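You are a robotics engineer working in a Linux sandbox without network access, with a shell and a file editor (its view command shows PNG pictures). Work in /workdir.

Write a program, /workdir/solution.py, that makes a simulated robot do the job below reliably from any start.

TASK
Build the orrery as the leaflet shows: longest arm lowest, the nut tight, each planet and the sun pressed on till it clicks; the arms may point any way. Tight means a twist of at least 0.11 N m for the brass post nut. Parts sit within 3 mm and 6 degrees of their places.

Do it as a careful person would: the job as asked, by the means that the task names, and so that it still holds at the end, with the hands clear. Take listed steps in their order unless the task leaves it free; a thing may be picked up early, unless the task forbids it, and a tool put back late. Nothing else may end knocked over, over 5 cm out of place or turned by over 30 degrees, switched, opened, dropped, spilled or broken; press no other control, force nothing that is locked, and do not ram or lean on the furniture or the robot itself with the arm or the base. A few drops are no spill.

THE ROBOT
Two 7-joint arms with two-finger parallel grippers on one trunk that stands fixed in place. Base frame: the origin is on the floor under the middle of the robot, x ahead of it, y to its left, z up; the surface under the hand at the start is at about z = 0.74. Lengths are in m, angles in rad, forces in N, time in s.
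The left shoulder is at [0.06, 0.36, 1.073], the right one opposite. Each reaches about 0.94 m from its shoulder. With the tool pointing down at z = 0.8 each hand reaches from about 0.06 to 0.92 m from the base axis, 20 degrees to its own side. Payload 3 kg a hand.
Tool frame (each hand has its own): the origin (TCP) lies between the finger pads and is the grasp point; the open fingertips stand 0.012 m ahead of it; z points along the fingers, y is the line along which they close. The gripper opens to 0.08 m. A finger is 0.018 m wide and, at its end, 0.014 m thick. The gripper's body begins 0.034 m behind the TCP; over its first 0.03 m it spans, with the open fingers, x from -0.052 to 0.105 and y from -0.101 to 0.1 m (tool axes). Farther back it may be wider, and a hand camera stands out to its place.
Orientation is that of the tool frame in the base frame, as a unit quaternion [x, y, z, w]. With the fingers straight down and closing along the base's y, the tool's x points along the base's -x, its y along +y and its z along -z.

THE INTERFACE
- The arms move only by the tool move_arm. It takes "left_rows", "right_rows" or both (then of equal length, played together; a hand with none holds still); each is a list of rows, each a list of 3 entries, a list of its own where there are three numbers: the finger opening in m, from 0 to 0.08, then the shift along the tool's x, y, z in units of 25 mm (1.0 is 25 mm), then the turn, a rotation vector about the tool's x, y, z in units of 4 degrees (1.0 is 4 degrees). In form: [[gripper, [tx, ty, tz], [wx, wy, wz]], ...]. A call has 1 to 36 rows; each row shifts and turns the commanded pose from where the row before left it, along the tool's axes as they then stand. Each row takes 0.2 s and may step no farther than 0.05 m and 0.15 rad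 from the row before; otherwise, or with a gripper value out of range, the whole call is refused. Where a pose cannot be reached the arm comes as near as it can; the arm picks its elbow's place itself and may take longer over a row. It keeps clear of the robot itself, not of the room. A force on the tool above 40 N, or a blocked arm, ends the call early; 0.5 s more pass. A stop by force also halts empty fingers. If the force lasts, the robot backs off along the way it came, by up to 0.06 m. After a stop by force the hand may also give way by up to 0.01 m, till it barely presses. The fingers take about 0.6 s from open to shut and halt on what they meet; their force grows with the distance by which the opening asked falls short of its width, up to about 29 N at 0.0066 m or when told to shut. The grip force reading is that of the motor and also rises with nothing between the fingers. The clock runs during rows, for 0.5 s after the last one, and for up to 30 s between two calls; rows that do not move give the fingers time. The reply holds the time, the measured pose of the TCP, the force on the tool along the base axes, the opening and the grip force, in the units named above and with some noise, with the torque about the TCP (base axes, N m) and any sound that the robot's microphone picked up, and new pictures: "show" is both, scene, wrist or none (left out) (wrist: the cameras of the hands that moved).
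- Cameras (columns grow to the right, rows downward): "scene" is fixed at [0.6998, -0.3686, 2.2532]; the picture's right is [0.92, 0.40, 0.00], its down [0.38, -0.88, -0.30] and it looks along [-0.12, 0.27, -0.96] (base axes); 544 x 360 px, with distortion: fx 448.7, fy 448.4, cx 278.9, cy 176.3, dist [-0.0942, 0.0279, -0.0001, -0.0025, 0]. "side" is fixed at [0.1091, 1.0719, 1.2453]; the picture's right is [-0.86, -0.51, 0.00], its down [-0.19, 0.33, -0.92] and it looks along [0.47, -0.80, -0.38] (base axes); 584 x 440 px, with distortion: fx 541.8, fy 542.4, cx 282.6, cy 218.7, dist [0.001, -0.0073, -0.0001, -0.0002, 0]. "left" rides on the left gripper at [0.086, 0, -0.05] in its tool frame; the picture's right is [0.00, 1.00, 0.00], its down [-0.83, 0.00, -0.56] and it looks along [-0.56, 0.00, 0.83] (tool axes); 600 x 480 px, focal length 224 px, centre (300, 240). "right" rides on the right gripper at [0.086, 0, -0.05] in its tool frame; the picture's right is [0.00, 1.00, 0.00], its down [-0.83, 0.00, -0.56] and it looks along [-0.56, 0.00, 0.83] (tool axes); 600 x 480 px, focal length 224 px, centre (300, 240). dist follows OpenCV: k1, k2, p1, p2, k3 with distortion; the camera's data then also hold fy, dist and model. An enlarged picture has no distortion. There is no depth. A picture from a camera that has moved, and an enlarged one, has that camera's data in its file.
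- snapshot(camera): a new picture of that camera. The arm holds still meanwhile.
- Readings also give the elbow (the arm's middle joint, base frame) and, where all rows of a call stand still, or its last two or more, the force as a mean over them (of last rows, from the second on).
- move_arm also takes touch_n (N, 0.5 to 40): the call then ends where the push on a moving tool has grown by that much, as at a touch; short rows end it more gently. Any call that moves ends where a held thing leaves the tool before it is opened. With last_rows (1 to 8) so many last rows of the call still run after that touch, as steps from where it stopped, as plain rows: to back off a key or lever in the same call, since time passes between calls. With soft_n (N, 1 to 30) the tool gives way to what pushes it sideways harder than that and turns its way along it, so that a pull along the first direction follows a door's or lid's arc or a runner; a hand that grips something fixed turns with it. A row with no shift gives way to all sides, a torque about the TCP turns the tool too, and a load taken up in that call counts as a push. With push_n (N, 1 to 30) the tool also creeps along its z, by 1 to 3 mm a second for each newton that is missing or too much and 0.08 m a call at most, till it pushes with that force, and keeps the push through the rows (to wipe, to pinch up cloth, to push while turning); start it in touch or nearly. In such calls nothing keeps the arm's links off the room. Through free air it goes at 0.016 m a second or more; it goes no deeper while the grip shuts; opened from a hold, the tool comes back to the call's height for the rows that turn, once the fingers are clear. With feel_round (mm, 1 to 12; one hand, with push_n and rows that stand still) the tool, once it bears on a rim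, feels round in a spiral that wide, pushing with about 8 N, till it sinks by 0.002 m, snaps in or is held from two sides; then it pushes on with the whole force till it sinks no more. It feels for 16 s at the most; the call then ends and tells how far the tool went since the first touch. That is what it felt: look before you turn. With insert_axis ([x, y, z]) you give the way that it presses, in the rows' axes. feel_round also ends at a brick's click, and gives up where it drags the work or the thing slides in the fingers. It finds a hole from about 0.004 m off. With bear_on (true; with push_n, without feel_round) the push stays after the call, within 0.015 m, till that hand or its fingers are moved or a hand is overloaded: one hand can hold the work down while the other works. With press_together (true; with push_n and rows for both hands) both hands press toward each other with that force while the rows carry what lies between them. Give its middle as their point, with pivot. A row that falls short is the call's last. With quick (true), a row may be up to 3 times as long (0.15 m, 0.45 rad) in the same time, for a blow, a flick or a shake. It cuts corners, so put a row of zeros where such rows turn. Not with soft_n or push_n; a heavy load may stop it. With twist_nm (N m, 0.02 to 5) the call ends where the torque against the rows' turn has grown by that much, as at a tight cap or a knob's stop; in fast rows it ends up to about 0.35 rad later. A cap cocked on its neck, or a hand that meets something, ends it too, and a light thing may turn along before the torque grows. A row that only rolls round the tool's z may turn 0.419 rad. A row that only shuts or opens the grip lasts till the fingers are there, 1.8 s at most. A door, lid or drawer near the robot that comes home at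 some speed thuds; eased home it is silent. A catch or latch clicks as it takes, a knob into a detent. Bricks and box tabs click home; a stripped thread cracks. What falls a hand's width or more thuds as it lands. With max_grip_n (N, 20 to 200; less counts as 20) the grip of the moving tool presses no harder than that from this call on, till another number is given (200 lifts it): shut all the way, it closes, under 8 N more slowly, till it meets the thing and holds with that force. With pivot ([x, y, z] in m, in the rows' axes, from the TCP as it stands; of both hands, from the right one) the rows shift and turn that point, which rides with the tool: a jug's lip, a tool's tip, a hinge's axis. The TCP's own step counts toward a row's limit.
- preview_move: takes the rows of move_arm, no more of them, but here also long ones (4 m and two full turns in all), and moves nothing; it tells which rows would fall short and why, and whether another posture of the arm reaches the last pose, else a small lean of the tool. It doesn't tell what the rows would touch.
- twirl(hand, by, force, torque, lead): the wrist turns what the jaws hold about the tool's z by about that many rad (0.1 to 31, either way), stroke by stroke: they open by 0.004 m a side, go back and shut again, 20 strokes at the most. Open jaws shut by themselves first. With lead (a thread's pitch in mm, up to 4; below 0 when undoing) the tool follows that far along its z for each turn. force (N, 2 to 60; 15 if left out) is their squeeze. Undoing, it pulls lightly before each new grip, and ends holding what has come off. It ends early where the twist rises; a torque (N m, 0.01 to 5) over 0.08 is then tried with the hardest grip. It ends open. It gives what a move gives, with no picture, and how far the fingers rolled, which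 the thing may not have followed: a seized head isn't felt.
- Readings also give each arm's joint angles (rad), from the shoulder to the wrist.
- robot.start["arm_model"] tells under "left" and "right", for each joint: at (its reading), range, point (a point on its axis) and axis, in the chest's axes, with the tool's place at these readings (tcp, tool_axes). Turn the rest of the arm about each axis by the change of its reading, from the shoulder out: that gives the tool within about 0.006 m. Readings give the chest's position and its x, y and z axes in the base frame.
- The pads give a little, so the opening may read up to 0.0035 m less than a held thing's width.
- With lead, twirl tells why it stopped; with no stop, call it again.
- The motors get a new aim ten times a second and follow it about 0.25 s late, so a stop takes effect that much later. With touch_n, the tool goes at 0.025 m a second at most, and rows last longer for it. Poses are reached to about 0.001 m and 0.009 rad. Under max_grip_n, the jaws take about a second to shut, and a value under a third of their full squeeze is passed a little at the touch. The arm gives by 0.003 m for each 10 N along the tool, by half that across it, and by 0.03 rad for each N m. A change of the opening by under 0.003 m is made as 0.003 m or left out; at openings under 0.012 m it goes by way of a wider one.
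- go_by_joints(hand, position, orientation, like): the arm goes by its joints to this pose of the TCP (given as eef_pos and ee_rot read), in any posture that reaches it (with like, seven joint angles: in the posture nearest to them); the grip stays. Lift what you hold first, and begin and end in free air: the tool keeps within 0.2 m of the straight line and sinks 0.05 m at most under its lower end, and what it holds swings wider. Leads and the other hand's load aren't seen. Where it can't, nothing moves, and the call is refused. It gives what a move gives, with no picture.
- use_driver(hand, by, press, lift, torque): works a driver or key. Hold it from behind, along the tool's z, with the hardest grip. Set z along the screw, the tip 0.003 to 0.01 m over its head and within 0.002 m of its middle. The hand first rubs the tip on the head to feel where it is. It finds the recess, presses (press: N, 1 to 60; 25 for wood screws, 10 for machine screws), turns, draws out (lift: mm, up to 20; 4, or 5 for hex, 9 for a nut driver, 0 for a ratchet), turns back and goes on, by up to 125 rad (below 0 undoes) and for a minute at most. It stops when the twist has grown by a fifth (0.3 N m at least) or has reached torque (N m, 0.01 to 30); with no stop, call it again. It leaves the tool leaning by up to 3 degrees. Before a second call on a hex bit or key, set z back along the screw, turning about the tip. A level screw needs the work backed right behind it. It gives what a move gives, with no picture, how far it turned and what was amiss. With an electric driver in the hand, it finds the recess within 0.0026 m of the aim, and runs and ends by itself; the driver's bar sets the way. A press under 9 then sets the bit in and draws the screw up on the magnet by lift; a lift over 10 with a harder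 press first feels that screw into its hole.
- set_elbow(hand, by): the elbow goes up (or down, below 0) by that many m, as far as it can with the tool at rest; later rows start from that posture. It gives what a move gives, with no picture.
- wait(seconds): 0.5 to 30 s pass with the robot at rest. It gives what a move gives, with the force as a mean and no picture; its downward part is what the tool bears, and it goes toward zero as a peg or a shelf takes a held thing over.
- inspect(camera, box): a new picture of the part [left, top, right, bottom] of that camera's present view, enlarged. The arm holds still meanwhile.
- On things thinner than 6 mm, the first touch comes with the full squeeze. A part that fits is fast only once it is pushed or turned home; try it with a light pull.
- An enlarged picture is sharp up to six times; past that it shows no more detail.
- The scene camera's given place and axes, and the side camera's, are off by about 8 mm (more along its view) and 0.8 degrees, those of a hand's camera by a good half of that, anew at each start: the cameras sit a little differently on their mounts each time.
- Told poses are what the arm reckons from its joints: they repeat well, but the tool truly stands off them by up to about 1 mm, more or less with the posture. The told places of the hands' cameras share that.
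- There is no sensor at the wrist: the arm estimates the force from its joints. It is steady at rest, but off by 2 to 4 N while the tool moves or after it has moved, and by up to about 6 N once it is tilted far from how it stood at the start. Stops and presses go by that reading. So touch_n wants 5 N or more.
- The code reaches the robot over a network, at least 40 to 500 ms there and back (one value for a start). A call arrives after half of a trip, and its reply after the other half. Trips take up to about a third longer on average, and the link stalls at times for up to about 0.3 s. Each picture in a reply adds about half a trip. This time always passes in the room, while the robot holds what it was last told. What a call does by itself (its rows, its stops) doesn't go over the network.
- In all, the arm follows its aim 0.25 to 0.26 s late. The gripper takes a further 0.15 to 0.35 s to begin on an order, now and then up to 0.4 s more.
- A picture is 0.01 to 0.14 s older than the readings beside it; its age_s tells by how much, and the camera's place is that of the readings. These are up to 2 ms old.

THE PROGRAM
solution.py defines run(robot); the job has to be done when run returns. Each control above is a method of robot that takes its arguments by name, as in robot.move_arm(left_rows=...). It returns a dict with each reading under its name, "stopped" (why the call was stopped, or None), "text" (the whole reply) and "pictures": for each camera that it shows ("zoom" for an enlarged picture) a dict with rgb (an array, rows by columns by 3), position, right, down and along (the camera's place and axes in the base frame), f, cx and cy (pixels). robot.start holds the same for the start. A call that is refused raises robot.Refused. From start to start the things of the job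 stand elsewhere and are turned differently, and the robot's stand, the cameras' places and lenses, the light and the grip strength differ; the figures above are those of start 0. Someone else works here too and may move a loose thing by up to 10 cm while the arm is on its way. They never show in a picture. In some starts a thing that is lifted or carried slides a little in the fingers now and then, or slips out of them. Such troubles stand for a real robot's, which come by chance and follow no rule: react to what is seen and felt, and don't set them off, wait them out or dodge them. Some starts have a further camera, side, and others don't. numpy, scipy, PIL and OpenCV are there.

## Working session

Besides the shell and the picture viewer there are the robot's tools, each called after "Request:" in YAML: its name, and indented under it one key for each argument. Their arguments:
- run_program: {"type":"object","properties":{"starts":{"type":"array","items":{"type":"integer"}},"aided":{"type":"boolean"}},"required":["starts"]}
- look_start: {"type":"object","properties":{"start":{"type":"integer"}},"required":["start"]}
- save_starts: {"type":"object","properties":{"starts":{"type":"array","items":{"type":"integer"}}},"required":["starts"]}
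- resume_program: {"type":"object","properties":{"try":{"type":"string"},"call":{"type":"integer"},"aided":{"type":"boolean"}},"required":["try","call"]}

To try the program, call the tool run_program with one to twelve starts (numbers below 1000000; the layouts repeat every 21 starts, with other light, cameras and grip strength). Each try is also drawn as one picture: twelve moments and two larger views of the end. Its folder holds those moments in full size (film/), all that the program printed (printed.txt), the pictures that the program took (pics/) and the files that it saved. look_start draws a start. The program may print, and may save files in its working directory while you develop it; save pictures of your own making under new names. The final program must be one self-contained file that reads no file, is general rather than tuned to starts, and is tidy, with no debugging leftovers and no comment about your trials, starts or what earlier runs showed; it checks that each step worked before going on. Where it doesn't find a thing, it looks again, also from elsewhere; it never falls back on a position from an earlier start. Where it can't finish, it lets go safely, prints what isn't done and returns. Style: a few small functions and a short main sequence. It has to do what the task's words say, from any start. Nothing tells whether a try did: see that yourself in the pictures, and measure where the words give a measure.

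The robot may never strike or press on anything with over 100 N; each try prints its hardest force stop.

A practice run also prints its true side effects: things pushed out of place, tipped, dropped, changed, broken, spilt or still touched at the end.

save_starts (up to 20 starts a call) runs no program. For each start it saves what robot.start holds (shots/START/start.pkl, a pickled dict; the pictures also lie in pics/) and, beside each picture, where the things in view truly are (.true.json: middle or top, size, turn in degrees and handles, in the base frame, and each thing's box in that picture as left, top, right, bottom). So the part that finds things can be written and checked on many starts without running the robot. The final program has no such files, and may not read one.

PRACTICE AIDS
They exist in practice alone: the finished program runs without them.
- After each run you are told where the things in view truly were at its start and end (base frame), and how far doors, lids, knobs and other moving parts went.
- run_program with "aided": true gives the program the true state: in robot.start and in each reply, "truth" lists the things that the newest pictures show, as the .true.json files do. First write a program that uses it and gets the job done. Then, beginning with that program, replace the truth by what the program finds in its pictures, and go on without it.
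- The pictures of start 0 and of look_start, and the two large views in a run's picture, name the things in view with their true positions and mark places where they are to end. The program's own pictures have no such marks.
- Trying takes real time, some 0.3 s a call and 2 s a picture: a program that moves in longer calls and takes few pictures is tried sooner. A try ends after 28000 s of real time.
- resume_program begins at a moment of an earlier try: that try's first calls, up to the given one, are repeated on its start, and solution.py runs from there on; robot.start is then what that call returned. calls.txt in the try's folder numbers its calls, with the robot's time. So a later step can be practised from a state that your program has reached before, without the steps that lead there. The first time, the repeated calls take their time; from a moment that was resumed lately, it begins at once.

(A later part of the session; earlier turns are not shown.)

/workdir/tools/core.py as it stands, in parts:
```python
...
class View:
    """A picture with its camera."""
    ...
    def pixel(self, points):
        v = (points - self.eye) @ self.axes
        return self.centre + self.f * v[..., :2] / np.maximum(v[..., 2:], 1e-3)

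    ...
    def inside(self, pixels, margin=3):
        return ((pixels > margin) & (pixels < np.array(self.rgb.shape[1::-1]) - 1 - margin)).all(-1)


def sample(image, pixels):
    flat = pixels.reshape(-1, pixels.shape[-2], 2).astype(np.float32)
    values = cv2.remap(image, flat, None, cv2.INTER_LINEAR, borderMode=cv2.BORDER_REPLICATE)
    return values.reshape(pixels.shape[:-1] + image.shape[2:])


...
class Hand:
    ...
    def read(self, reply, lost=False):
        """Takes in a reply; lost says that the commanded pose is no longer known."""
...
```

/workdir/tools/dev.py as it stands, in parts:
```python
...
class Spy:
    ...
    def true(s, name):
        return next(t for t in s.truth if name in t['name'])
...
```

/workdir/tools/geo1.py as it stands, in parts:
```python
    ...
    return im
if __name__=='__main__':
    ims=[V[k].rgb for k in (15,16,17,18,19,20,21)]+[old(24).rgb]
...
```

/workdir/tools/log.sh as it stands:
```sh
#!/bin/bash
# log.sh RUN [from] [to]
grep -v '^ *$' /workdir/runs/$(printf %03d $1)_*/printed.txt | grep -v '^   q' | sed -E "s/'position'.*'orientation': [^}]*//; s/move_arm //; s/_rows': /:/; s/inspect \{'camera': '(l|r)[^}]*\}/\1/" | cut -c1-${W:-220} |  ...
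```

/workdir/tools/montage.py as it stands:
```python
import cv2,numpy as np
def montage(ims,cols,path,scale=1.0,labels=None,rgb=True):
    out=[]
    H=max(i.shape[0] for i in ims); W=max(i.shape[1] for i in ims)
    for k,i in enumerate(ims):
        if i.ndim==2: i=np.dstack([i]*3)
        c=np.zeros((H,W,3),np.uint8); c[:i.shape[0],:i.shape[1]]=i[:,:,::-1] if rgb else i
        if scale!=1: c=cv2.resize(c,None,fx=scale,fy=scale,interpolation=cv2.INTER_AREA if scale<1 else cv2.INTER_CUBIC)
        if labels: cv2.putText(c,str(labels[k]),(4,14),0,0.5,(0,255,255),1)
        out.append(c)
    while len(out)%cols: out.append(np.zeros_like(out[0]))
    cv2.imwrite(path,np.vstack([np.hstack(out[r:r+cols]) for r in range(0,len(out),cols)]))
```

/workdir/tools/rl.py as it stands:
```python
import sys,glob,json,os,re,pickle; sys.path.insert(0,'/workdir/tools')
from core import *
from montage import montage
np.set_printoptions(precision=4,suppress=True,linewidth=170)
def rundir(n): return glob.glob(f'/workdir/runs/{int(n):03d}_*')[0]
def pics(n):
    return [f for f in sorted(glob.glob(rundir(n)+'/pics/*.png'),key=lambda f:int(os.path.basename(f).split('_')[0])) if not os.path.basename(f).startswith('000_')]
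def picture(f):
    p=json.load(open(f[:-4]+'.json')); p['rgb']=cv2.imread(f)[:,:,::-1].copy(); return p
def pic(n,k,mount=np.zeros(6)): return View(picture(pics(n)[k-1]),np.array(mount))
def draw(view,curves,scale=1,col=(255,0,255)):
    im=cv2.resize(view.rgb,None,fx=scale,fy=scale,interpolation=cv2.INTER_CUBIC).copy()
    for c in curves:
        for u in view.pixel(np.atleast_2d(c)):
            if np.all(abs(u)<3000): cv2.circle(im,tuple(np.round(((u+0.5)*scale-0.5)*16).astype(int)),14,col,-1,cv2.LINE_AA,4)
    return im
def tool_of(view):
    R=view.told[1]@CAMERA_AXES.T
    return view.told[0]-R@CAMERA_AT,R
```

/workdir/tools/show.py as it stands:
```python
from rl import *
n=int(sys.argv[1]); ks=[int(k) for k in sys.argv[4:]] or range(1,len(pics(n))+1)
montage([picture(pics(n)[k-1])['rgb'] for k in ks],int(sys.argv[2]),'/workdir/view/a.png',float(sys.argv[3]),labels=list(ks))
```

```bash
cd /workdir; for r in 36 37 38 39; do W=300 tools/log.sh $r | grep -v '^#' ; done
```

```text
/workdir/runs/036_start0/printed.txt:#1 pic1 snapshot {'camera': 'scene'} ['taken']
/workdir/runs/036_start0/printed.txt:#2 t=1.8 go_by_joints {'hand': 'right', } [0.3298, -0.3597, 1.0998] F [-0.9, -1.3, -1.4] w 0.0801 0.0 
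/workdir/runs/036_start0/printed.txt:#3 t=4.1 go_by_joints {'hand': 'left', } [0.4718, 0.0655, 0.9819] F [0.3, -0.7, 1.3] w 0.0801 0.0 
/workdir/runs/036_start0/printed.txt:#4 pic2 l 
/workdir/runs/036_start0/printed.txt:#5 t=9.3 go_by_joints {'hand': 'left', } [0.4825, 0.0902, 0.9813] F [0.4, 1.0, 0.9] w 0.0801 0.1 
/workdir/runs/036_start0/printed.txt:#6 pic3 l 
/workdir/runs/036_start0/printed.txt:#7 t=11.4 go_by_joints {'hand': 'left', } [0.3997, 0.212, 1.0048] F [0.6, 3.3, -2.7] w 0.0801 0.0 
/workdir/runs/036_start0/printed.txt:#8 pic4 l 
/workdir/runs/036_start0/printed.txt:#9 t=14.5 go_by_joints {'hand': 'left', } [0.484, 0.0746, 0.9799] F [-0.7, 2.3, 0.4] w 0.0801 0.0 
/workdir/runs/036_start0/printed.txt:#10 t=15.3 {'left:1} [0.4839, 0.0746, 0.9631] F [-0.9, 2.5, 1.3] w 0.0801 0.1 
/workdir/runs/036_start0/printed.txt:#11 pic5 l 
/workdir/runs/036_start0/printed.txt:#12 t=16.6 {'left:1} [0.4837, 0.0748, 0.9803] F [0.4, 2.1, -1.2] w 0.0801 0.0 
/workdir/runs/036_start0/printed.txt:#13 t=18.4 go_by_joints {'hand': 'left', } [0.4184, 0.077, 0.9824] F [1.7, -0.8, 0.7] w 0.0801 0.1 
/workdir/runs/036_start0/printed.txt:#14 pic6 l 
/workdir/runs/036_start0/printed.txt:#15 t=20.5 {'left:2} [0.4184, 0.0768, 0.9825] F [1.9, -0.9, 0.7] w 0.02 0.1 
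/workdir/runs/036_start0/printed.txt:#16 pic7 l 
/workdir/runs/036_start0/printed.txt:#17 t=22.7 {'left:2} [0.4184, 0.0768, 0.9825] F [1.9, -1.0, 0.6] w 0.0697 0.0 
/workdir/runs/036_start0/printed.txt:#18 pic8 l 
/workdir/runs/036_start0/printed.txt:#19 t=24.9 {'left:2} [0.4183, 0.0767, 1.05] F [0.4, -0.6, 1.5] w 0.0697 0.1 
/workdir/runs/036_start0/printed.txt:#20 t=26.9 go_by_joints {'hand': 'left', } [0.3302, 0.3601, 1.1003] F [1.1, 0.8, 0.4] w 0.0697 0.0 
/workdir/runs/036_start0/printed.txt:#21 t=30.3 go_by_joints {'hand': 'right', } [0.4712, 0.0887, 0.9812] F [-0.2, -0.8, -3.3] w 0.0801 0.0 
/workdir/runs/036_start0/printed.txt:#22 pic9 r 
/workdir/runs/036_start0/printed.txt:#23 t=35.5 go_by_joints {'hand': 'right', } [0.4828, 0.0643, 0.9818] F [-0.5, -1.7, -0.5] w 0.0801 0.0 
/workdir/runs/036_start0/printed.txt:#24 pic10 r 
/workdir/runs/036_start0/printed.txt:#25 t=37.8 go_by_joints {'hand': 'right', } [0.4004, -0.0581, 1.0049] F [-0.7, -0.3, -1.7] w 0.0801 0.0 
/workdir/runs/036_start0/printed.txt:#26 pic11 r 
/workdir/runs/036_start0/printed.txt:#27 t=41.0 go_by_joints {'hand': 'right', } [0.4843, 0.0793, 0.9795] F [0.1, 0.4, -1.8] w 0.0801 0.1 
/workdir/runs/036_start0/printed.txt:#28 t=41.9 {'right:1} [0.4843, 0.0792, 0.9631] F [0.5, -0.3, -1.7] w 0.0801 0.1 
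/workdir/runs/036_start0/printed.txt:#29 pic12 r 
/workdir/runs/036_start0/printed.txt:#30 t=43.0 {'right:1} [0.4841, 0.0791, 0.9796] F [-1.3, -0.8, -4.1] w 0.0801 0.0 
/workdir/runs/036_start0/printed.txt:#31 t=44.9 go_by_joints {'hand': 'right', } [0.4188, 0.0766, 0.983] F [-1.1, 0.4, -1.7] w 0.0801 0.0 
/workdir/runs/036_start0/printed.txt:#32 pic13 r 
/workdir/runs/036_start0/printed.txt:#33 t=47.0 {'right:2} [0.4191, 0.0766, 0.9828] F [-1.2, 0.1, -1.4] w 0.02 0.1 
/workdir/runs/036_start0/printed.txt:#34 pic14 r 
/workdir/runs/036_start0/printed.txt:#35 t=49.4 {'right:2} [0.4191, 0.0766, 0.9828] F [-1.3, 0.0, -1.6] w 0.0697 0.1 
/workdir/runs/036_start0/printed.txt:#36 pic15 r 
/workdir/runs/036_start0/printed.txt:#37 t=51.5 {'right:2} [0.4191, 0.0759, 1.0501] F [-0.5, -0.3, -1.6] w 0.0697 0.0 
/workdir/runs/036_start0/printed.txt:#38 t=54.0 go_by_joints {'hand': 'right', } [0.3295, -0.3602, 1.1] F [-0.8, -1.3, -2.3] w 0.0697 0.1 
/workdir/runs/036_start0/printed.txt:[0.4788 0.0759 0.881 ] {'left': array([-0.0025, -0.0023,  0.0084, -0.0016,  0.0029,  0.0021]), 'right': array([-0.0024,  0.0002, -0.0005,  0.0031, -0.0068, -0.0047])}
/workdir/runs/036_start0/printed.txt:#39 t=56.8 go_by_joints {'hand': 'left', } [0.5394, 0.0995, 1.1] F [0.0, 2.4, 2.7] w 0.0697 0.0 
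/workdir/runs/036_start0/printed.txt:#40 pic16 snapshot {'camera': 'left'} ['taken']
/workdir/runs/036_start0/printed.txt:#41 pic17 l 
/workdir/runs/036_start0/printed.txt:#42 pic18 l 
/workdir/runs/036_start0/printed.txt:#43 t=60.0 go_by_joints {'hand': 'left', } [0.5404, 0.3494, 1.1001] F [0.0, 0.4, 2.9] w 0.0697 0.0 
/workdir/runs/036_start0/printed.txt:#44 pic19 snapshot {'camera': 'left'} ['taken']
/workdir/runs/036_start0/printed.txt:#45 pic20 l 
/workdir/runs/036_start0/printed.txt:#46 pic21 l 
/workdir/runs/036_start0/printed.txt:#47 t=62.5 go_by_joints {'hand': 'left', } [0.5399, 0.5995, 1.0995] F [0.8, 1.1, 1.8] w 0.0697 0.0 
/workdir/runs/036_start0/printed.txt:#48 pic22 snapshot {'camera': 'left'} ['taken']
/workdir/runs/036_start0/printed.txt:#49 pic23 l 
/workdir/runs/036_start0/printed.txt:#50 pic24 l 
/workdir/runs/036_start0/printed.txt:#51 t=66.8 go_by_joints {'hand': 'left', } [0.4505, 0.3497, 1.0995] F [1.3, 0.0, -1.1] w 0.0697 0.1 
/workdir/runs/036_start0/printed.txt:#52 pic25 snapshot {'camera': 'left'} ['taken']
/workdir/runs/036_start0/printed.txt:#53 t=69.0 go_by_joints {'hand': 'left', } [0.3301, 0.3599, 1.1003] F [-0.4, 0.5, -0.9] w 0.0697 0.1 
/workdir/runs/036_start0/printed.txt:#54 t=71.8 go_by_joints {'hand': 'right', } [0.5398, -0.1002, 1.1003] F [-0.5, 0.0, -2.1] w 0.0697 0.1 
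/workdir/runs/036_start0/printed.txt:#55 pic26 snapshot {'camera': 'right'} ['taken']
/workdir/runs/036_start0/printed.txt:#56 pic27 r 
/workdir/runs/036_start0/printed.txt:#57 pic28 r 
/workdir/runs/036_start0/printed.txt:#58 t=74.1 go_by_joints {'hand': 'right', } [0.54, -0.3307, 1.0997] F [-0.8, -0.2, -2.8] w 0.0697 0.0 
/workdir/runs/036_start0/printed.txt:#59 pic29 snapshot {'camera': 'right'} ['taken']
/workdir/runs/036_start0/printed.txt:#60 pic30 r 
/workdir/runs/036_start0/printed.txt:#61 pic31 r 
/workdir/runs/036_start0/printed.txt:#62 t=77.4 go_by_joints {'hand': 'right', } [0.4506, -0.3298, 1.1002] F [-1.1, 0.0, 0.1] w 0.0697 0.1 
/workdir/runs/036_start0/printed.txt:#63 pic32 snapshot {'camera': 'right'} ['taken']
/workdir/runs/036_start0/printed.txt:#64 t=79.7 go_by_joints {'hand': 'right', } [0.3302, -0.3601, 1.1003] F [-1.0, -0.3, -3.7] w 0.0697 0.1 
/workdir/runs/036_start1/printed.txt:#1 pic1 snapshot {'camera': 'scene'} ['taken']
/workdir/runs/036_start1/printed.txt:#2 t=2.5 go_by_joints {'hand': 'right', } [0.3296, -0.36, 1.1001] F [1.2, -0.1, -1.1] w 0.0799 0.1 
/workdir/runs/036_start1/printed.txt:#3 t=5.1 go_by_joints {'hand': 'left', } [0.5955, 0.1037, 0.9809] F [2.9, 0.5, 1.9] w 0.0799 0.0 
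/workdir/runs/036_start1/printed.txt:#4 pic2 l 
/workdir/runs/036_start1/printed.txt:#5 t=10.7 go_by_joints {'hand': 'left', } [0.6066, 0.1279, 0.9818] F [0.1, -0.2, -0.2] w 0.0799 0.2 
/workdir/runs/036_start1/printed.txt:#6 pic3 l 
/workdir/runs/036_start1/printed.txt:#7 t=13.4 go_by_joints {'hand': 'left', } [0.5242, 0.2499, 1.0051] F [1.6, 2.0, 1.3] w 0.0799 0.0 
/workdir/runs/036_start1/printed.txt:#8 pic4 l 
/workdir/runs/036_start1/printed.txt:#9 t=16.9 go_by_joints {'hand': 'left', } [0.6084, 0.113, 0.9804] F [0.5, -0.8, -0.5] w 0.0799 0.0 
/workdir/runs/036_start1/printed.txt:#10 t=18.0 {'left:1} [0.608, 0.113, 0.9632] F [0.7, -1.1, -0.2] w 0.0799 0.0 
/workdir/runs/036_start1/printed.txt:#11 pic5 l 
/workdir/runs/036_start1/printed.txt:#12 t=19.6 {'left:1} [0.6082, 0.1131, 0.9797] F [0.5, -0.4, -1.6] w 0.0799 0.2 
/workdir/runs/036_start1/printed.txt:#13 t=21.8 go_by_joints {'hand': 'left', } [0.5422, 0.1147, 0.9829] F [2.8, 0.4, -0.8] w 0.0799 0.2 
/workdir/runs/036_start1/printed.txt:#14 pic6 l 
/workdir/runs/036_start1/printed.txt:#15 t=24.1 {'left:2} [0.5424, 0.1147, 0.9828] F [3.0, 0.3, -0.5] w 0.02 0.1 
/workdir/runs/036_start1/printed.txt:#16 pic7 l 
/workdir/runs/036_start1/printed.txt:#17 t=26.8 {'left:2} [0.5424, 0.1147, 0.9828] F [2.9, 0.3, -0.6] w 0.07 0.1 
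/workdir/runs/036_start1/printed.txt:#18 pic8 l 
/workdir/runs/036_start1/printed.txt:#19 t=29.3 {'left:2} [0.542, 0.1147, 1.0498] F [0.9, 0.5, 0.6] w 0.07 0.0 
/workdir/runs/036_start1/printed.txt:#20 t=31.9 go_by_joints {'hand': 'left', } [0.3295, 0.3602, 1.1004] F [1.9, -1.1, -0.1] w 0.07 0.0 
/workdir/runs/036_start1/printed.txt:#21 t=35.5 go_by_joints {'hand': 'right', } [0.5957, 0.1272, 0.9817] F [0.1, -0.2, -0.8] w 0.0799 0.1 
/workdir/runs/036_start1/printed.txt:#22 pic9 r 
/workdir/runs/036_start1/printed.txt:#23 t=41.0 go_by_joints {'hand': 'right', } [0.6063, 0.1032, 0.9817] F [0.2, 0.2, -0.6] w 0.0799 0.0 
/workdir/runs/036_start1/printed.txt:#24 pic10 r 
/workdir/runs/036_start1/printed.txt:#25 t=44.2 go_by_joints {'hand': 'right', } [0.5244, -0.0192, 1.0045] F [0.8, 0.0, -0.3] w 0.0799 0.1 
/workdir/runs/036_start1/printed.txt:#26 pic11 r 
/workdir/runs/036_start1/printed.txt:FAILED Failed('the right hand cannot reach [0.608 0.118 0.963]')
/workdir/runs/036_start10/printed.txt:#1 pic1 snapshot {'camera': 'scene'} ['taken']
/workdir/runs/036_start10/printed.txt:#2 t=1.8 go_by_joints {'hand': 'right', } [0.3297, -0.3606, 1.0999] F [1.8, -0.8, -0.2] w 0.08 0.0 
/workdir/runs/036_start10/printed.txt:#3 t=4.5 go_by_joints {'hand': 'left', } [0.6064, 0.0064, 0.982] F [0.0, -1.3, -0.3] w 0.08 0.1 
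/workdir/runs/036_start10/printed.txt:#4 pic2 l 
/workdir/runs/036_start10/printed.txt:#5 t=10.0 go_by_joints {'hand': 'left', } [0.6173, 0.0303, 0.9813] F [-0.4, -1.9, -0.5] w 0.08 0.1 
/workdir/runs/036_start10/printed.txt:#6 pic3 l 
/workdir/runs/036_start10/printed.txt:#7 t=12.7 go_by_joints {'hand': 'left', } [0.5349, 0.153, 1.0045] F [0.9, -1.2, -0.5] w 0.08 0.1 
/workdir/runs/036_start10/printed.txt:#8 pic4 l 
/workdir/runs/036_start10/printed.txt:#9 t=16.4 go_by_joints {'hand': 'left', } [0.619, 0.0156, 0.9802] F [-2.0, -1.4, 1.1] w 0.08 0.0 
/workdir/runs/036_start10/printed.txt:#10 t=17.4 {'left:1} [0.6185, 0.0155, 0.9633] F [-2.2, -0.7, 0.9] w 0.08 0.0 
/workdir/runs/036_start10/printed.txt:#11 pic5 l 
/workdir/runs/036_start10/printed.txt:#12 t=18.9 {'left:1} [0.6185, 0.0157, 0.9795] F [1.2, -1.9, -1.0] w 0.08 0.0 
/workdir/runs/036_start10/printed.txt:#13 t=21.2 go_by_joints {'hand': 'left', } [0.554, 0.0186, 0.9825] F [-0.6, -0.5, 1.3] w 0.08 0.1 
/workdir/runs/036_start10/printed.txt:#14 pic6 l 
/workdir/runs/036_start10/printed.txt:#15 t=23.4 {'left:2} [0.554, 0.0183, 0.9823] F [-1.1, -0.8, 1.1] w 0.0202 0.1 
/workdir/runs/036_start10/printed.txt:#16 pic7 l 
/workdir/runs/036_start10/printed.txt:#17 t=26.5 {'left:2} [0.554, 0.0183, 0.9823] F [-1.0, -0.7, 1.0] w 0.0697 0.1 
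/workdir/runs/036_start10/printed.txt:#18 pic8 l 
/workdir/runs/036_start10/printed.txt:#19 t=28.7 {'left:2} [0.5535, 0.0184, 1.0502] F [-0.9, -0.8, -0.5] w 0.0697 0.1 
/workdir/runs/036_start10/printed.txt:#20 t=31.6 go_by_joints {'hand': 'left', } [0.3294, 0.3605, 1.1001] F [0.0, -0.2, 0.7] w 0.0697 0.1 
/workdir/runs/036_start10/printed.txt:#21 t=35.0 go_by_joints {'hand': 'right', } [0.6072, 0.0305, 0.9814] F [2.4, -1.6, -0.3] w 0.08 0.1 
/workdir/runs/036_start10/printed.txt:#22 pic9 r 
/workdir/runs/036_start10/printed.txt:#23 t=40.4 go_by_joints {'hand': 'right', } [0.6178, 0.0059, 0.9812] F [0.7, 0.2, -1.8] w 0.08 0.1 
/workdir/runs/036_start10/printed.txt:#24 pic10 r 
/workdir/runs/036_start10/printed.txt:#25 t=43.1 go_by_joints {'hand': 'right', } [0.5353, -0.1165, 1.0044] F [2.8, 1.1, 0.1] w 0.08 0.0 
/workdir/runs/036_start10/printed.txt:#26 pic11 r 
/workdir/runs/036_start10/printed.txt:#27 t=46.9 go_by_joints {'hand': 'right', } [0.6201, 0.0208, 0.9802] F [3.0, -1.6, 0.2] w 0.08 0.1 
/workdir/runs/036_start10/printed.txt:#28 t=47.9 {'right:1} [0.6196, 0.0208, 0.9635] F [1.9, -1.7, 1.9] w 0.08 0.1 
/workdir/runs/036_start10/printed.txt:#29 pic12 r 
/workdir/runs/036_start10/printed.txt:#30 t=49.4 {'right:1} [0.6194, 0.0205, 0.9801] F [4.1, -0.8, -1.6] w 0.08 0.0 
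/workdir/runs/036_start10/printed.txt:#31 t=51.8 go_by_joints {'hand': 'right', } [0.5538, 0.0191, 0.9831] F [2.8, 0.7, 0.4] w 0.08 0.1 
/workdir/runs/036_start10/printed.txt:#32 pic13 r 
/workdir/runs/036_start10/printed.txt:#33 t=54.0 {'right:2} [0.5538, 0.019, 0.9828] F [2.2, 0.7, 0.3] w 0.0197 0.1 
/workdir/runs/036_start10/printed.txt:#34 pic14 r 
/workdir/runs/036_start10/printed.txt:#35 t=56.4 {'right:2} [0.5538, 0.019, 0.9828] F [2.2, 0.7, 0.2] w 0.0703 0.1 
/workdir/runs/036_start10/printed.txt:#36 pic15 r 
/workdir/runs/036_start10/printed.txt:#37 t=58.8 {'right:2} [0.5538, 0.019, 1.0499] F [2.2, -1.5, 1.4] w 0.0703 0.2 
/workdir/runs/036_start10/printed.txt:#38 t=61.7 go_by_joints {'hand': 'right', } [0.3296, -0.3603, 1.1002] F [1.1, -0.8, 1.4] w 0.0703 0.1 
/workdir/runs/036_start10/printed.txt:[0.6134 0.0182 0.881 ] {'left': array([-0.0026, -0.0005,  0.0019,  0.003 ,  0.0056,  0.0057]), 'right': array([ 0.0025,  0.0007,  0.0065, -0.0041, -0.0029,  0.0004])}
/workdir/runs/036_start10/printed.txt:#39 t=64.6 go_by_joints {'hand': 'left', } [0.54, 0.0992, 1.1002] F [-0.9, -0.6, 0.0] w 0.0697 0.0 
/workdir/runs/036_start10/printed.txt:#40 pic16 snapshot {'camera': 'left'} ['taken']
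/workdir/runs/036_start10/printed.txt:#41 pic17 l 
/workdir/runs/036_start10/printed.txt:#42 pic18 l 
/workdir/runs/036_start10/printed.txt:#43 t=68.3 go_by_joints {'hand': 'left', } [0.5402, 0.3493, 1.1003] F [-0.4, -0.1, 0.4] w 0.0697 0.0 
/workdir/runs/036_start10/printed.txt:#44 pic19 snapshot {'camera': 'left'} ['taken']
/workdir/runs/036_start10/printed.txt:#45 pic20 l 
/workdir/runs/036_start10/printed.txt:#46 pic21 l 
/workdir/runs/036_start10/printed.txt:#47 t=71.3 go_by_joints {'hand': 'left', } [0.5401, 0.6001, 1.0998] F [-0.8, -1.0, 1.4] w 0.0697 0.0 
/workdir/runs/036_start10/printed.txt:#48 pic22 snapshot {'camera': 'left'} ['taken']
/workdir/runs/036_start10/printed.txt:#49 pic23 l 
/workdir/runs/036_start10/printed.txt:#50 pic24 l 
/workdir/runs/036_start10/printed.txt:#51 t=75.5 go_by_joints {'hand': 'left', } [0.4498, 0.3498, 1.1001] F [-0.5, 0.0, -0.4] w 0.0697 0.1 
/workdir/runs/036_start10/printed.txt:#52 pic25 snapshot {'camera': 'left'} ['taken']
/workdir/runs/036_start10/printed.txt:#53 t=78.7 go_by_joints {'hand': 'left', } [0.33, 0.3601, 1.0999] F [-0.3, -0.6, 0.1] w 0.0697 0.1 
/workdir/runs/036_start10/printed.txt:#54 t=81.6 go_by_joints {'hand': 'right', } [0.5401, -0.0999, 1.1] F [1.7, -1.7, -0.3] w 0.0703 0.0 
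/workdir/runs/036_start10/printed.txt:#55 pic26 snapshot {'camera': 'right'} ['taken']
/workdir/runs/036_start10/printed.txt:#56 pic27 r 
/workdir/runs/036_start10/printed.txt:#57 pic28 r 
/workdir/runs/036_start10/printed.txt:#58 t=85.2 go_by_joints {'hand': 'right', } [0.5401, -0.3289, 1.1] F [2.8, -0.6, -0.2] w 0.0703 0.1 
/workdir/runs/036_start10/printed.txt:#59 pic29 snapshot {'camera': 'right'} ['taken']
/workdir/runs/036_start10/printed.txt:#60 pic30 r 
/workdir/runs/036_start10/printed.txt:#61 pic31 r 
/workdir/runs/036_start10/printed.txt:#62 t=89.1 go_by_joints {'hand': 'right', } [0.4506, -0.3292, 1.1004] F [1.4, 0.5, -1.4] w 0.0703 0.0 
/workdir/runs/036_start10/printed.txt:#63 pic32 snapshot {'camera': 'right'} ['taken']
/workdir/runs/036_start10/printed.txt:#64 t=91.6 go_by_joints {'hand': 'right', } [0.3301, -0.3589, 1.0996] F [1.1, -2.0, -2.6] w 0.0703 0.1 
/workdir/runs/036_start7/printed.txt:#1 pic1 snapshot {'camera': 'scene'} ['taken']
/workdir/runs/036_start7/printed.txt:#2 t=1.9 go_by_joints {'hand': 'right', } [0.3298, -0.36, 1.1004] F [0.4, 0.0, 0.0] w 0.08 0.0 
/workdir/runs/036_start7/printed.txt:#3 t=4.5 go_by_joints {'hand': 'left', } [0.7075, 0.0261, 0.9811] F [0.0, 2.6, 0.9] w 0.08 0.1 
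/workdir/runs/036_start7/printed.txt:#4 pic2 l 
/workdir/runs/036_start7/printed.txt:#5 t=9.7 go_by_joints {'hand': 'left', } [0.7185, 0.0501, 0.9818] F [-0.2, -0.7, 0.7] w 0.08 0.1 
/workdir/runs/036_start7/printed.txt:#6 pic3 l 
/workdir/runs/036_start7/printed.txt:#7 t=12.2 go_by_joints {'hand': 'left', } [0.6362, 0.1724, 1.0053] F [-0.6, 0.6, -0.3] w 0.08 0.2 
/workdir/runs/036_start7/printed.txt:#8 pic4 l 
/workdir/runs/036_start7/printed.txt:FAILED Failed('the left hand cannot reach [0.72  0.036 0.963]')grep: /workdir/runs/037_*/printed.txt: No such file or directory
grep: /workdir/runs/038_*/printed.txt: No such file or directory
grep: /workdir/runs/039_*/printed.txt: No such file or directory
```

```bash
cd /workdir; cat > tools/log.sh <<'E'
#!/bin/bash
# log.sh RUN[_start] [from] [to]
r=${1%%_*}; s=${1#*_}; [ "$s" = "$1" ] && s='*'
grep -hv '^ *$' /workdir/runs/$(printf %03d $r)_start$s/printed.txt | grep -v '^   q' | sed -E "s/'position'.*'orientation': [^}]*//; s/move_arm //; s/_rows': /:/; s/inspect \{'camera': '(l|r)[^}]*\}/\1/" | cut -c1-${W:-220} | sed -n "${2:-1},${3:-\$}p"
E
python3 - <<'E'
s=open('/workdir/tools/rl.py').read()
s=s.replace("def rundir(n): return glob.glob(f'/workdir/runs/{int(n):03d}_*')[0]","def rundir(n):\n    r,_,s=str(n).partition('_'); return glob.glob(f'/workdir/runs/{int(r):03d}_start{s or \"*\"}')[0]")
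open('/workdir/tools/rl.py','w').write(s)
for f in ('show','saved'):
    s=open(f'/workdir/tools/{f}.py').read().replace("n=int(sys.argv[1])","n=sys.argv[1]"); open(f'/workdir/tools/{f}.py','w').write(s)
E
cd tools; python3 show.py 36_10 3 0.95 16 19 22 26 29 25
```

```text
(no output)
```

View /workdir/view/a.png

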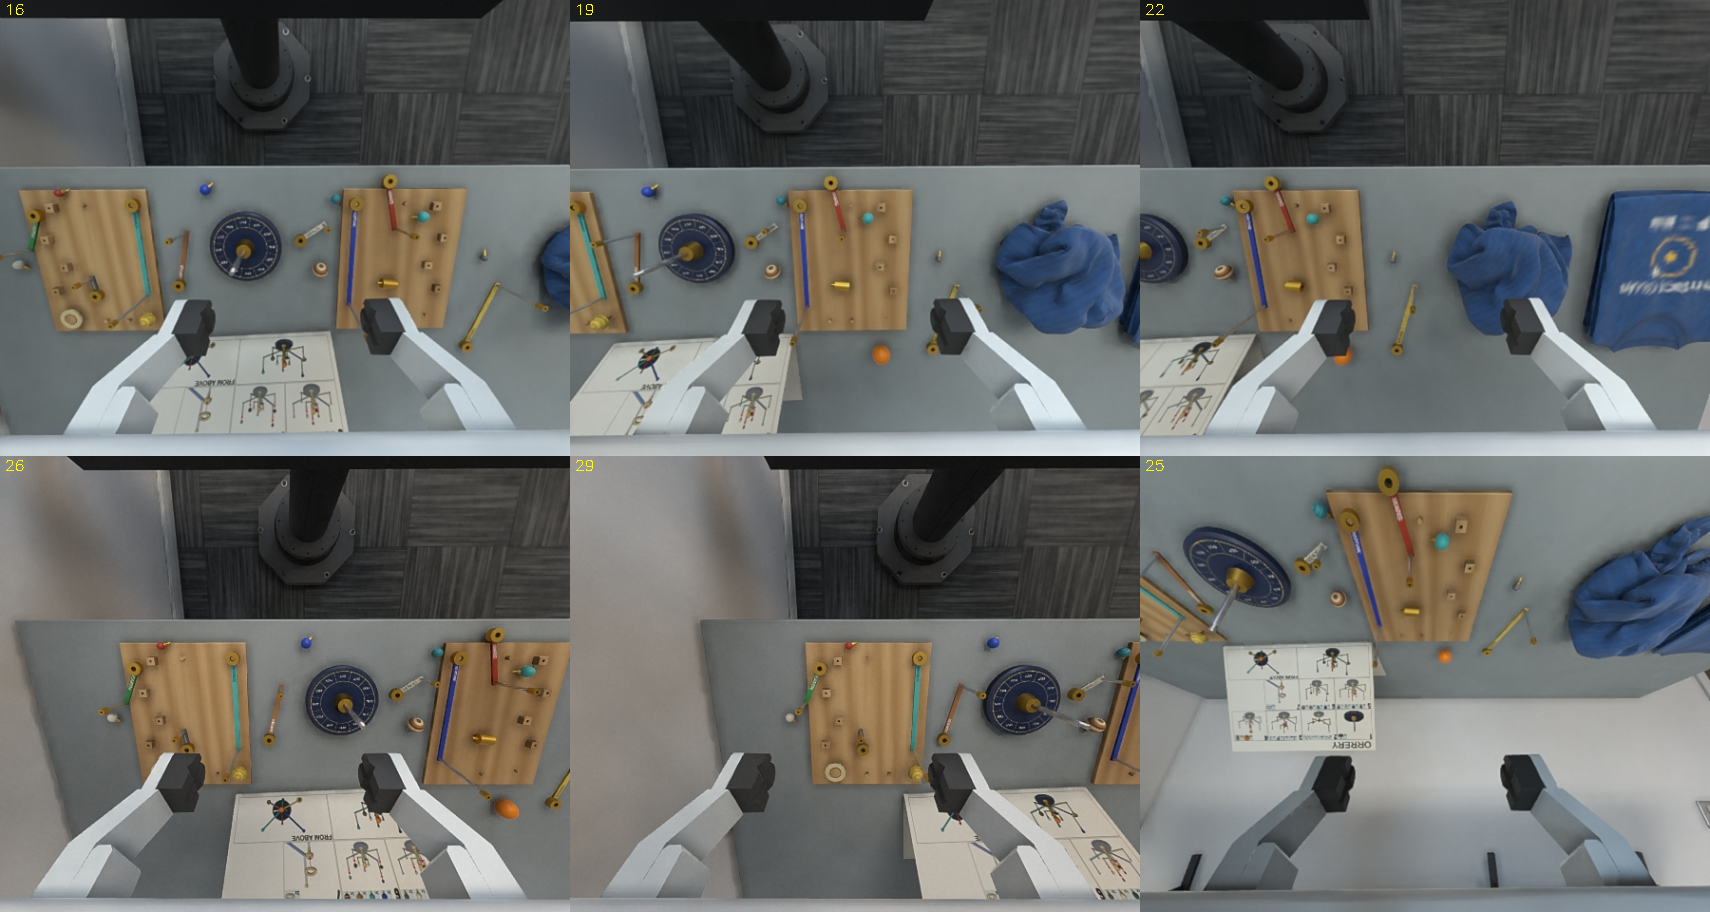

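```bash
cd /workdir/tools; cat > sv.py <<'E'
from rl import *
def load(n):
    d=pickle.load(open(rundir(n)+'/survey.pkl','rb'))
    d['V']=[(side,tag,View(p,d['mount'][side])) for side,tag,p in d['views']]
    return d
def ortho(views,z=0.74,res=0.0015,rows=300):
    X,Y=np.meshgrid(np.arange(1.3,0.25,-res),np.arange(0.95,-0.75,-res),indexing='ij'); P=np.dstack([X,Y,X*0+z])
    out=np.zeros(X.shape+(3,),np.uint8); best=np.full(X.shape,9.)
    for v in views:
        u=v.pixel(P); ok=v.inside(u); c=(P-v.eye)@v.axes; ok&=(c[...,1]/c[...,2]<(rows-240)/223.5)
        d=np.where(ok,norm(P-v.eye,axis=-1),9); m=d<best; out[m]=sample(v.rgb,u)[m]; best=np.minimum(best,d)
    for y in np.arange(-0.7,0.95,0.1):
        c=int(round((0.95-y)/res)); out[::6,c]=[255,255,0]; cv2.putText(out,f'{y:.1f}',(c,len(out)-4),0,0.4,(255,255,0))
    for x in np.arange(0.3,1.3,0.1):
        c=int(round((1.3-x)/res)); out[c,::6]=[255,255,0]; cv2.putText(out,f'{x:.1f}',(0,c),0,0.4,(255,255,0))
    return out
if __name__=='__main__':
    montage([ortho([v for _,t,v in load(n)['V'] if t!='zoom']) for n in sys.argv[1:]],1,'/workdir/view/a.png',1.0,labels=sys.argv[1:])
E
python3 sv.py 36_0 36_10
```

```text
(no output)
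```

View /workdir/view/a.png

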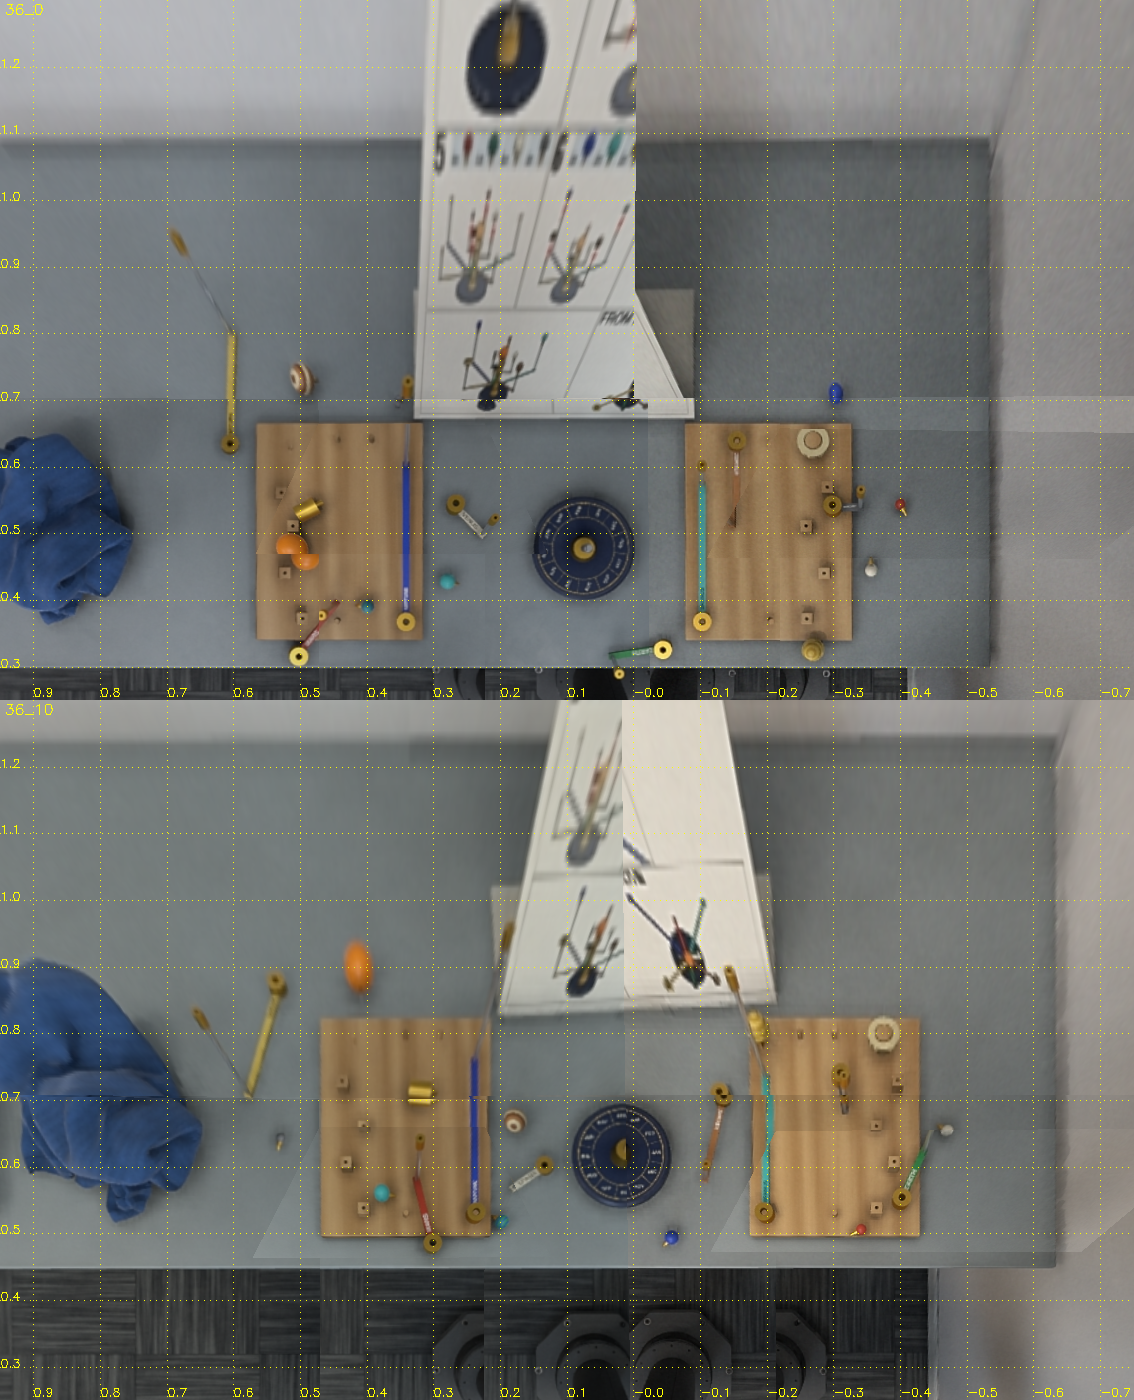

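```bash
cd /workdir/tools; python3 show.py 36_10 3 0.95 17 20 21 30 31 24; python3 - <<'E'
import json,glob,numpy as np
rows=[]
for n in range(20):
    T={}
    for f in glob.glob(f'/workdir/shots/{n}/pics/*.true.json'):
        for t in json.load(open(f))['things']: T[t['name']]=t
    g=lambda k:(T[k]['centre'][:2],T[k]['yaw']) if k in T else None
    print(n,g('blue neptune arm'),g('teal uranus arm'),g('cream planet ring'),g('orrery stand')[0],[ (k.split()[1][:3],t['tilt']) for k,t in T.items() if k.endswith('arm') and t['tilt']>1], 'sat',T.get('yellow saturn ball',{}).get('tilt'))
E
```

```text
0 ([0.48, 0.342], 0.0) ([0.468, -0.102], 0.0) ([0.623, -0.272], -90.0) [0.478, 0.077] [] sat 0
1 ([0.58, 0.342], 0.0) ([0.568, -0.102], 0.0) ([0.723, -0.272], -90.0) [0.602, 0.115] [] sat 0
2 ([0.58, 0.342], 0.0) ([0.559, -0.074], 0.0) ([0.713, -0.245], -90.0) [0.561, 0.159] [('sat', 4), ('ven', 8)] sat 0
3 ([0.53, 0.292], 0.0) ([0.518, -0.152], 0.0) ([0.673, -0.322], -90.0) [0.555, 0.048] [('ven', 8)] sat 0
4 ([0.62, 0.248], 0.0) ([0.592, -0.212], 5.0) ([0.76, -0.369], -85.0) [0.608, 0.002] [] sat 0
5 ([0.63, 0.292], 0.0) ([0.618, -0.152], 0.0) ([0.773, -0.322], -90.0) [0.618, 0.076] [('sat', 4)] sat 0
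6 ([0.48, 0.342], 0.0) ([0.468, -0.102], 0.0) ([0.623, -0.272], -90.0) [0.503, 0.124] [] sat 0
7 ([0.68, 0.242], 0.0) ([0.668, -0.202], 0.0) ([0.823, -0.372], -90.0) [0.714, 0.038] [] sat 0
8 ([0.526, 0.328], 1.0) ([0.515, -0.088], 0.0) ([0.671, -0.257], -90.0) [0.522, 0.121] [] sat 0
9 ([0.53, 0.342], 0.0) ([0.518, -0.102], 0.0) ([0.673, -0.272], -90.0) [0.537, 0.116] [] sat 0
10 ([0.63, 0.242], 0.0) ([0.618, -0.202], 0.0) ([0.773, -0.372], -90.0) [0.613, 0.018] [] sat 0
11 ([0.53, 0.342], 0.0) ([0.518, -0.102], 0.0) ([0.673, -0.272], -90.0) [0.558, 0.11] [('ven', 11)] sat 0
12 ([0.48, 0.342], 0.0) ([0.468, -0.102], 0.0) ([0.623, -0.272], -90.0) [0.51, 0.137] [('sat', 90), ('ear', 14), ('ven', 10)] sat 0
13 ([0.58, 0.342], 0.0) ([0.565, -0.116], -4.0) ([0.708, -0.296], -94.0) [0.623, 0.127] [('sat', 6)] sat 121
14 ([0.617, 0.334], 0.0) ([0.618, -0.102], 0.0) ([0.773, -0.272], -90.0) [0.697, 0.085] [] sat 120
15 ([0.58, 0.242], 0.0) ([0.568, -0.202], 0.0) ([0.723, -0.372], -90.0) [0.577, 0.046] [('mar', 7)] sat 0
16 ([0.63, 0.242], 0.0) ([0.618, -0.202], 0.0) ([0.773, -0.372], -90.0) [0.666, 0.003] [] sat 0
17 ([0.58, 0.342], 0.0) ([0.586, -0.151], 3.0) ([0.748, -0.314], -87.0) [0.588, 0.146] [] sat 0
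18 ([0.48, 0.342], 0.0) ([0.46, -0.111], -2.0) ([0.609, -0.287], -92.0) [0.499, 0.148] [] sat 0
19 ([0.58, 0.292], 0.0) ([0.568, -0.152], 0.0) ([0.723, -0.322], -90.0) [0.592, 0.067] [] sat 0
```

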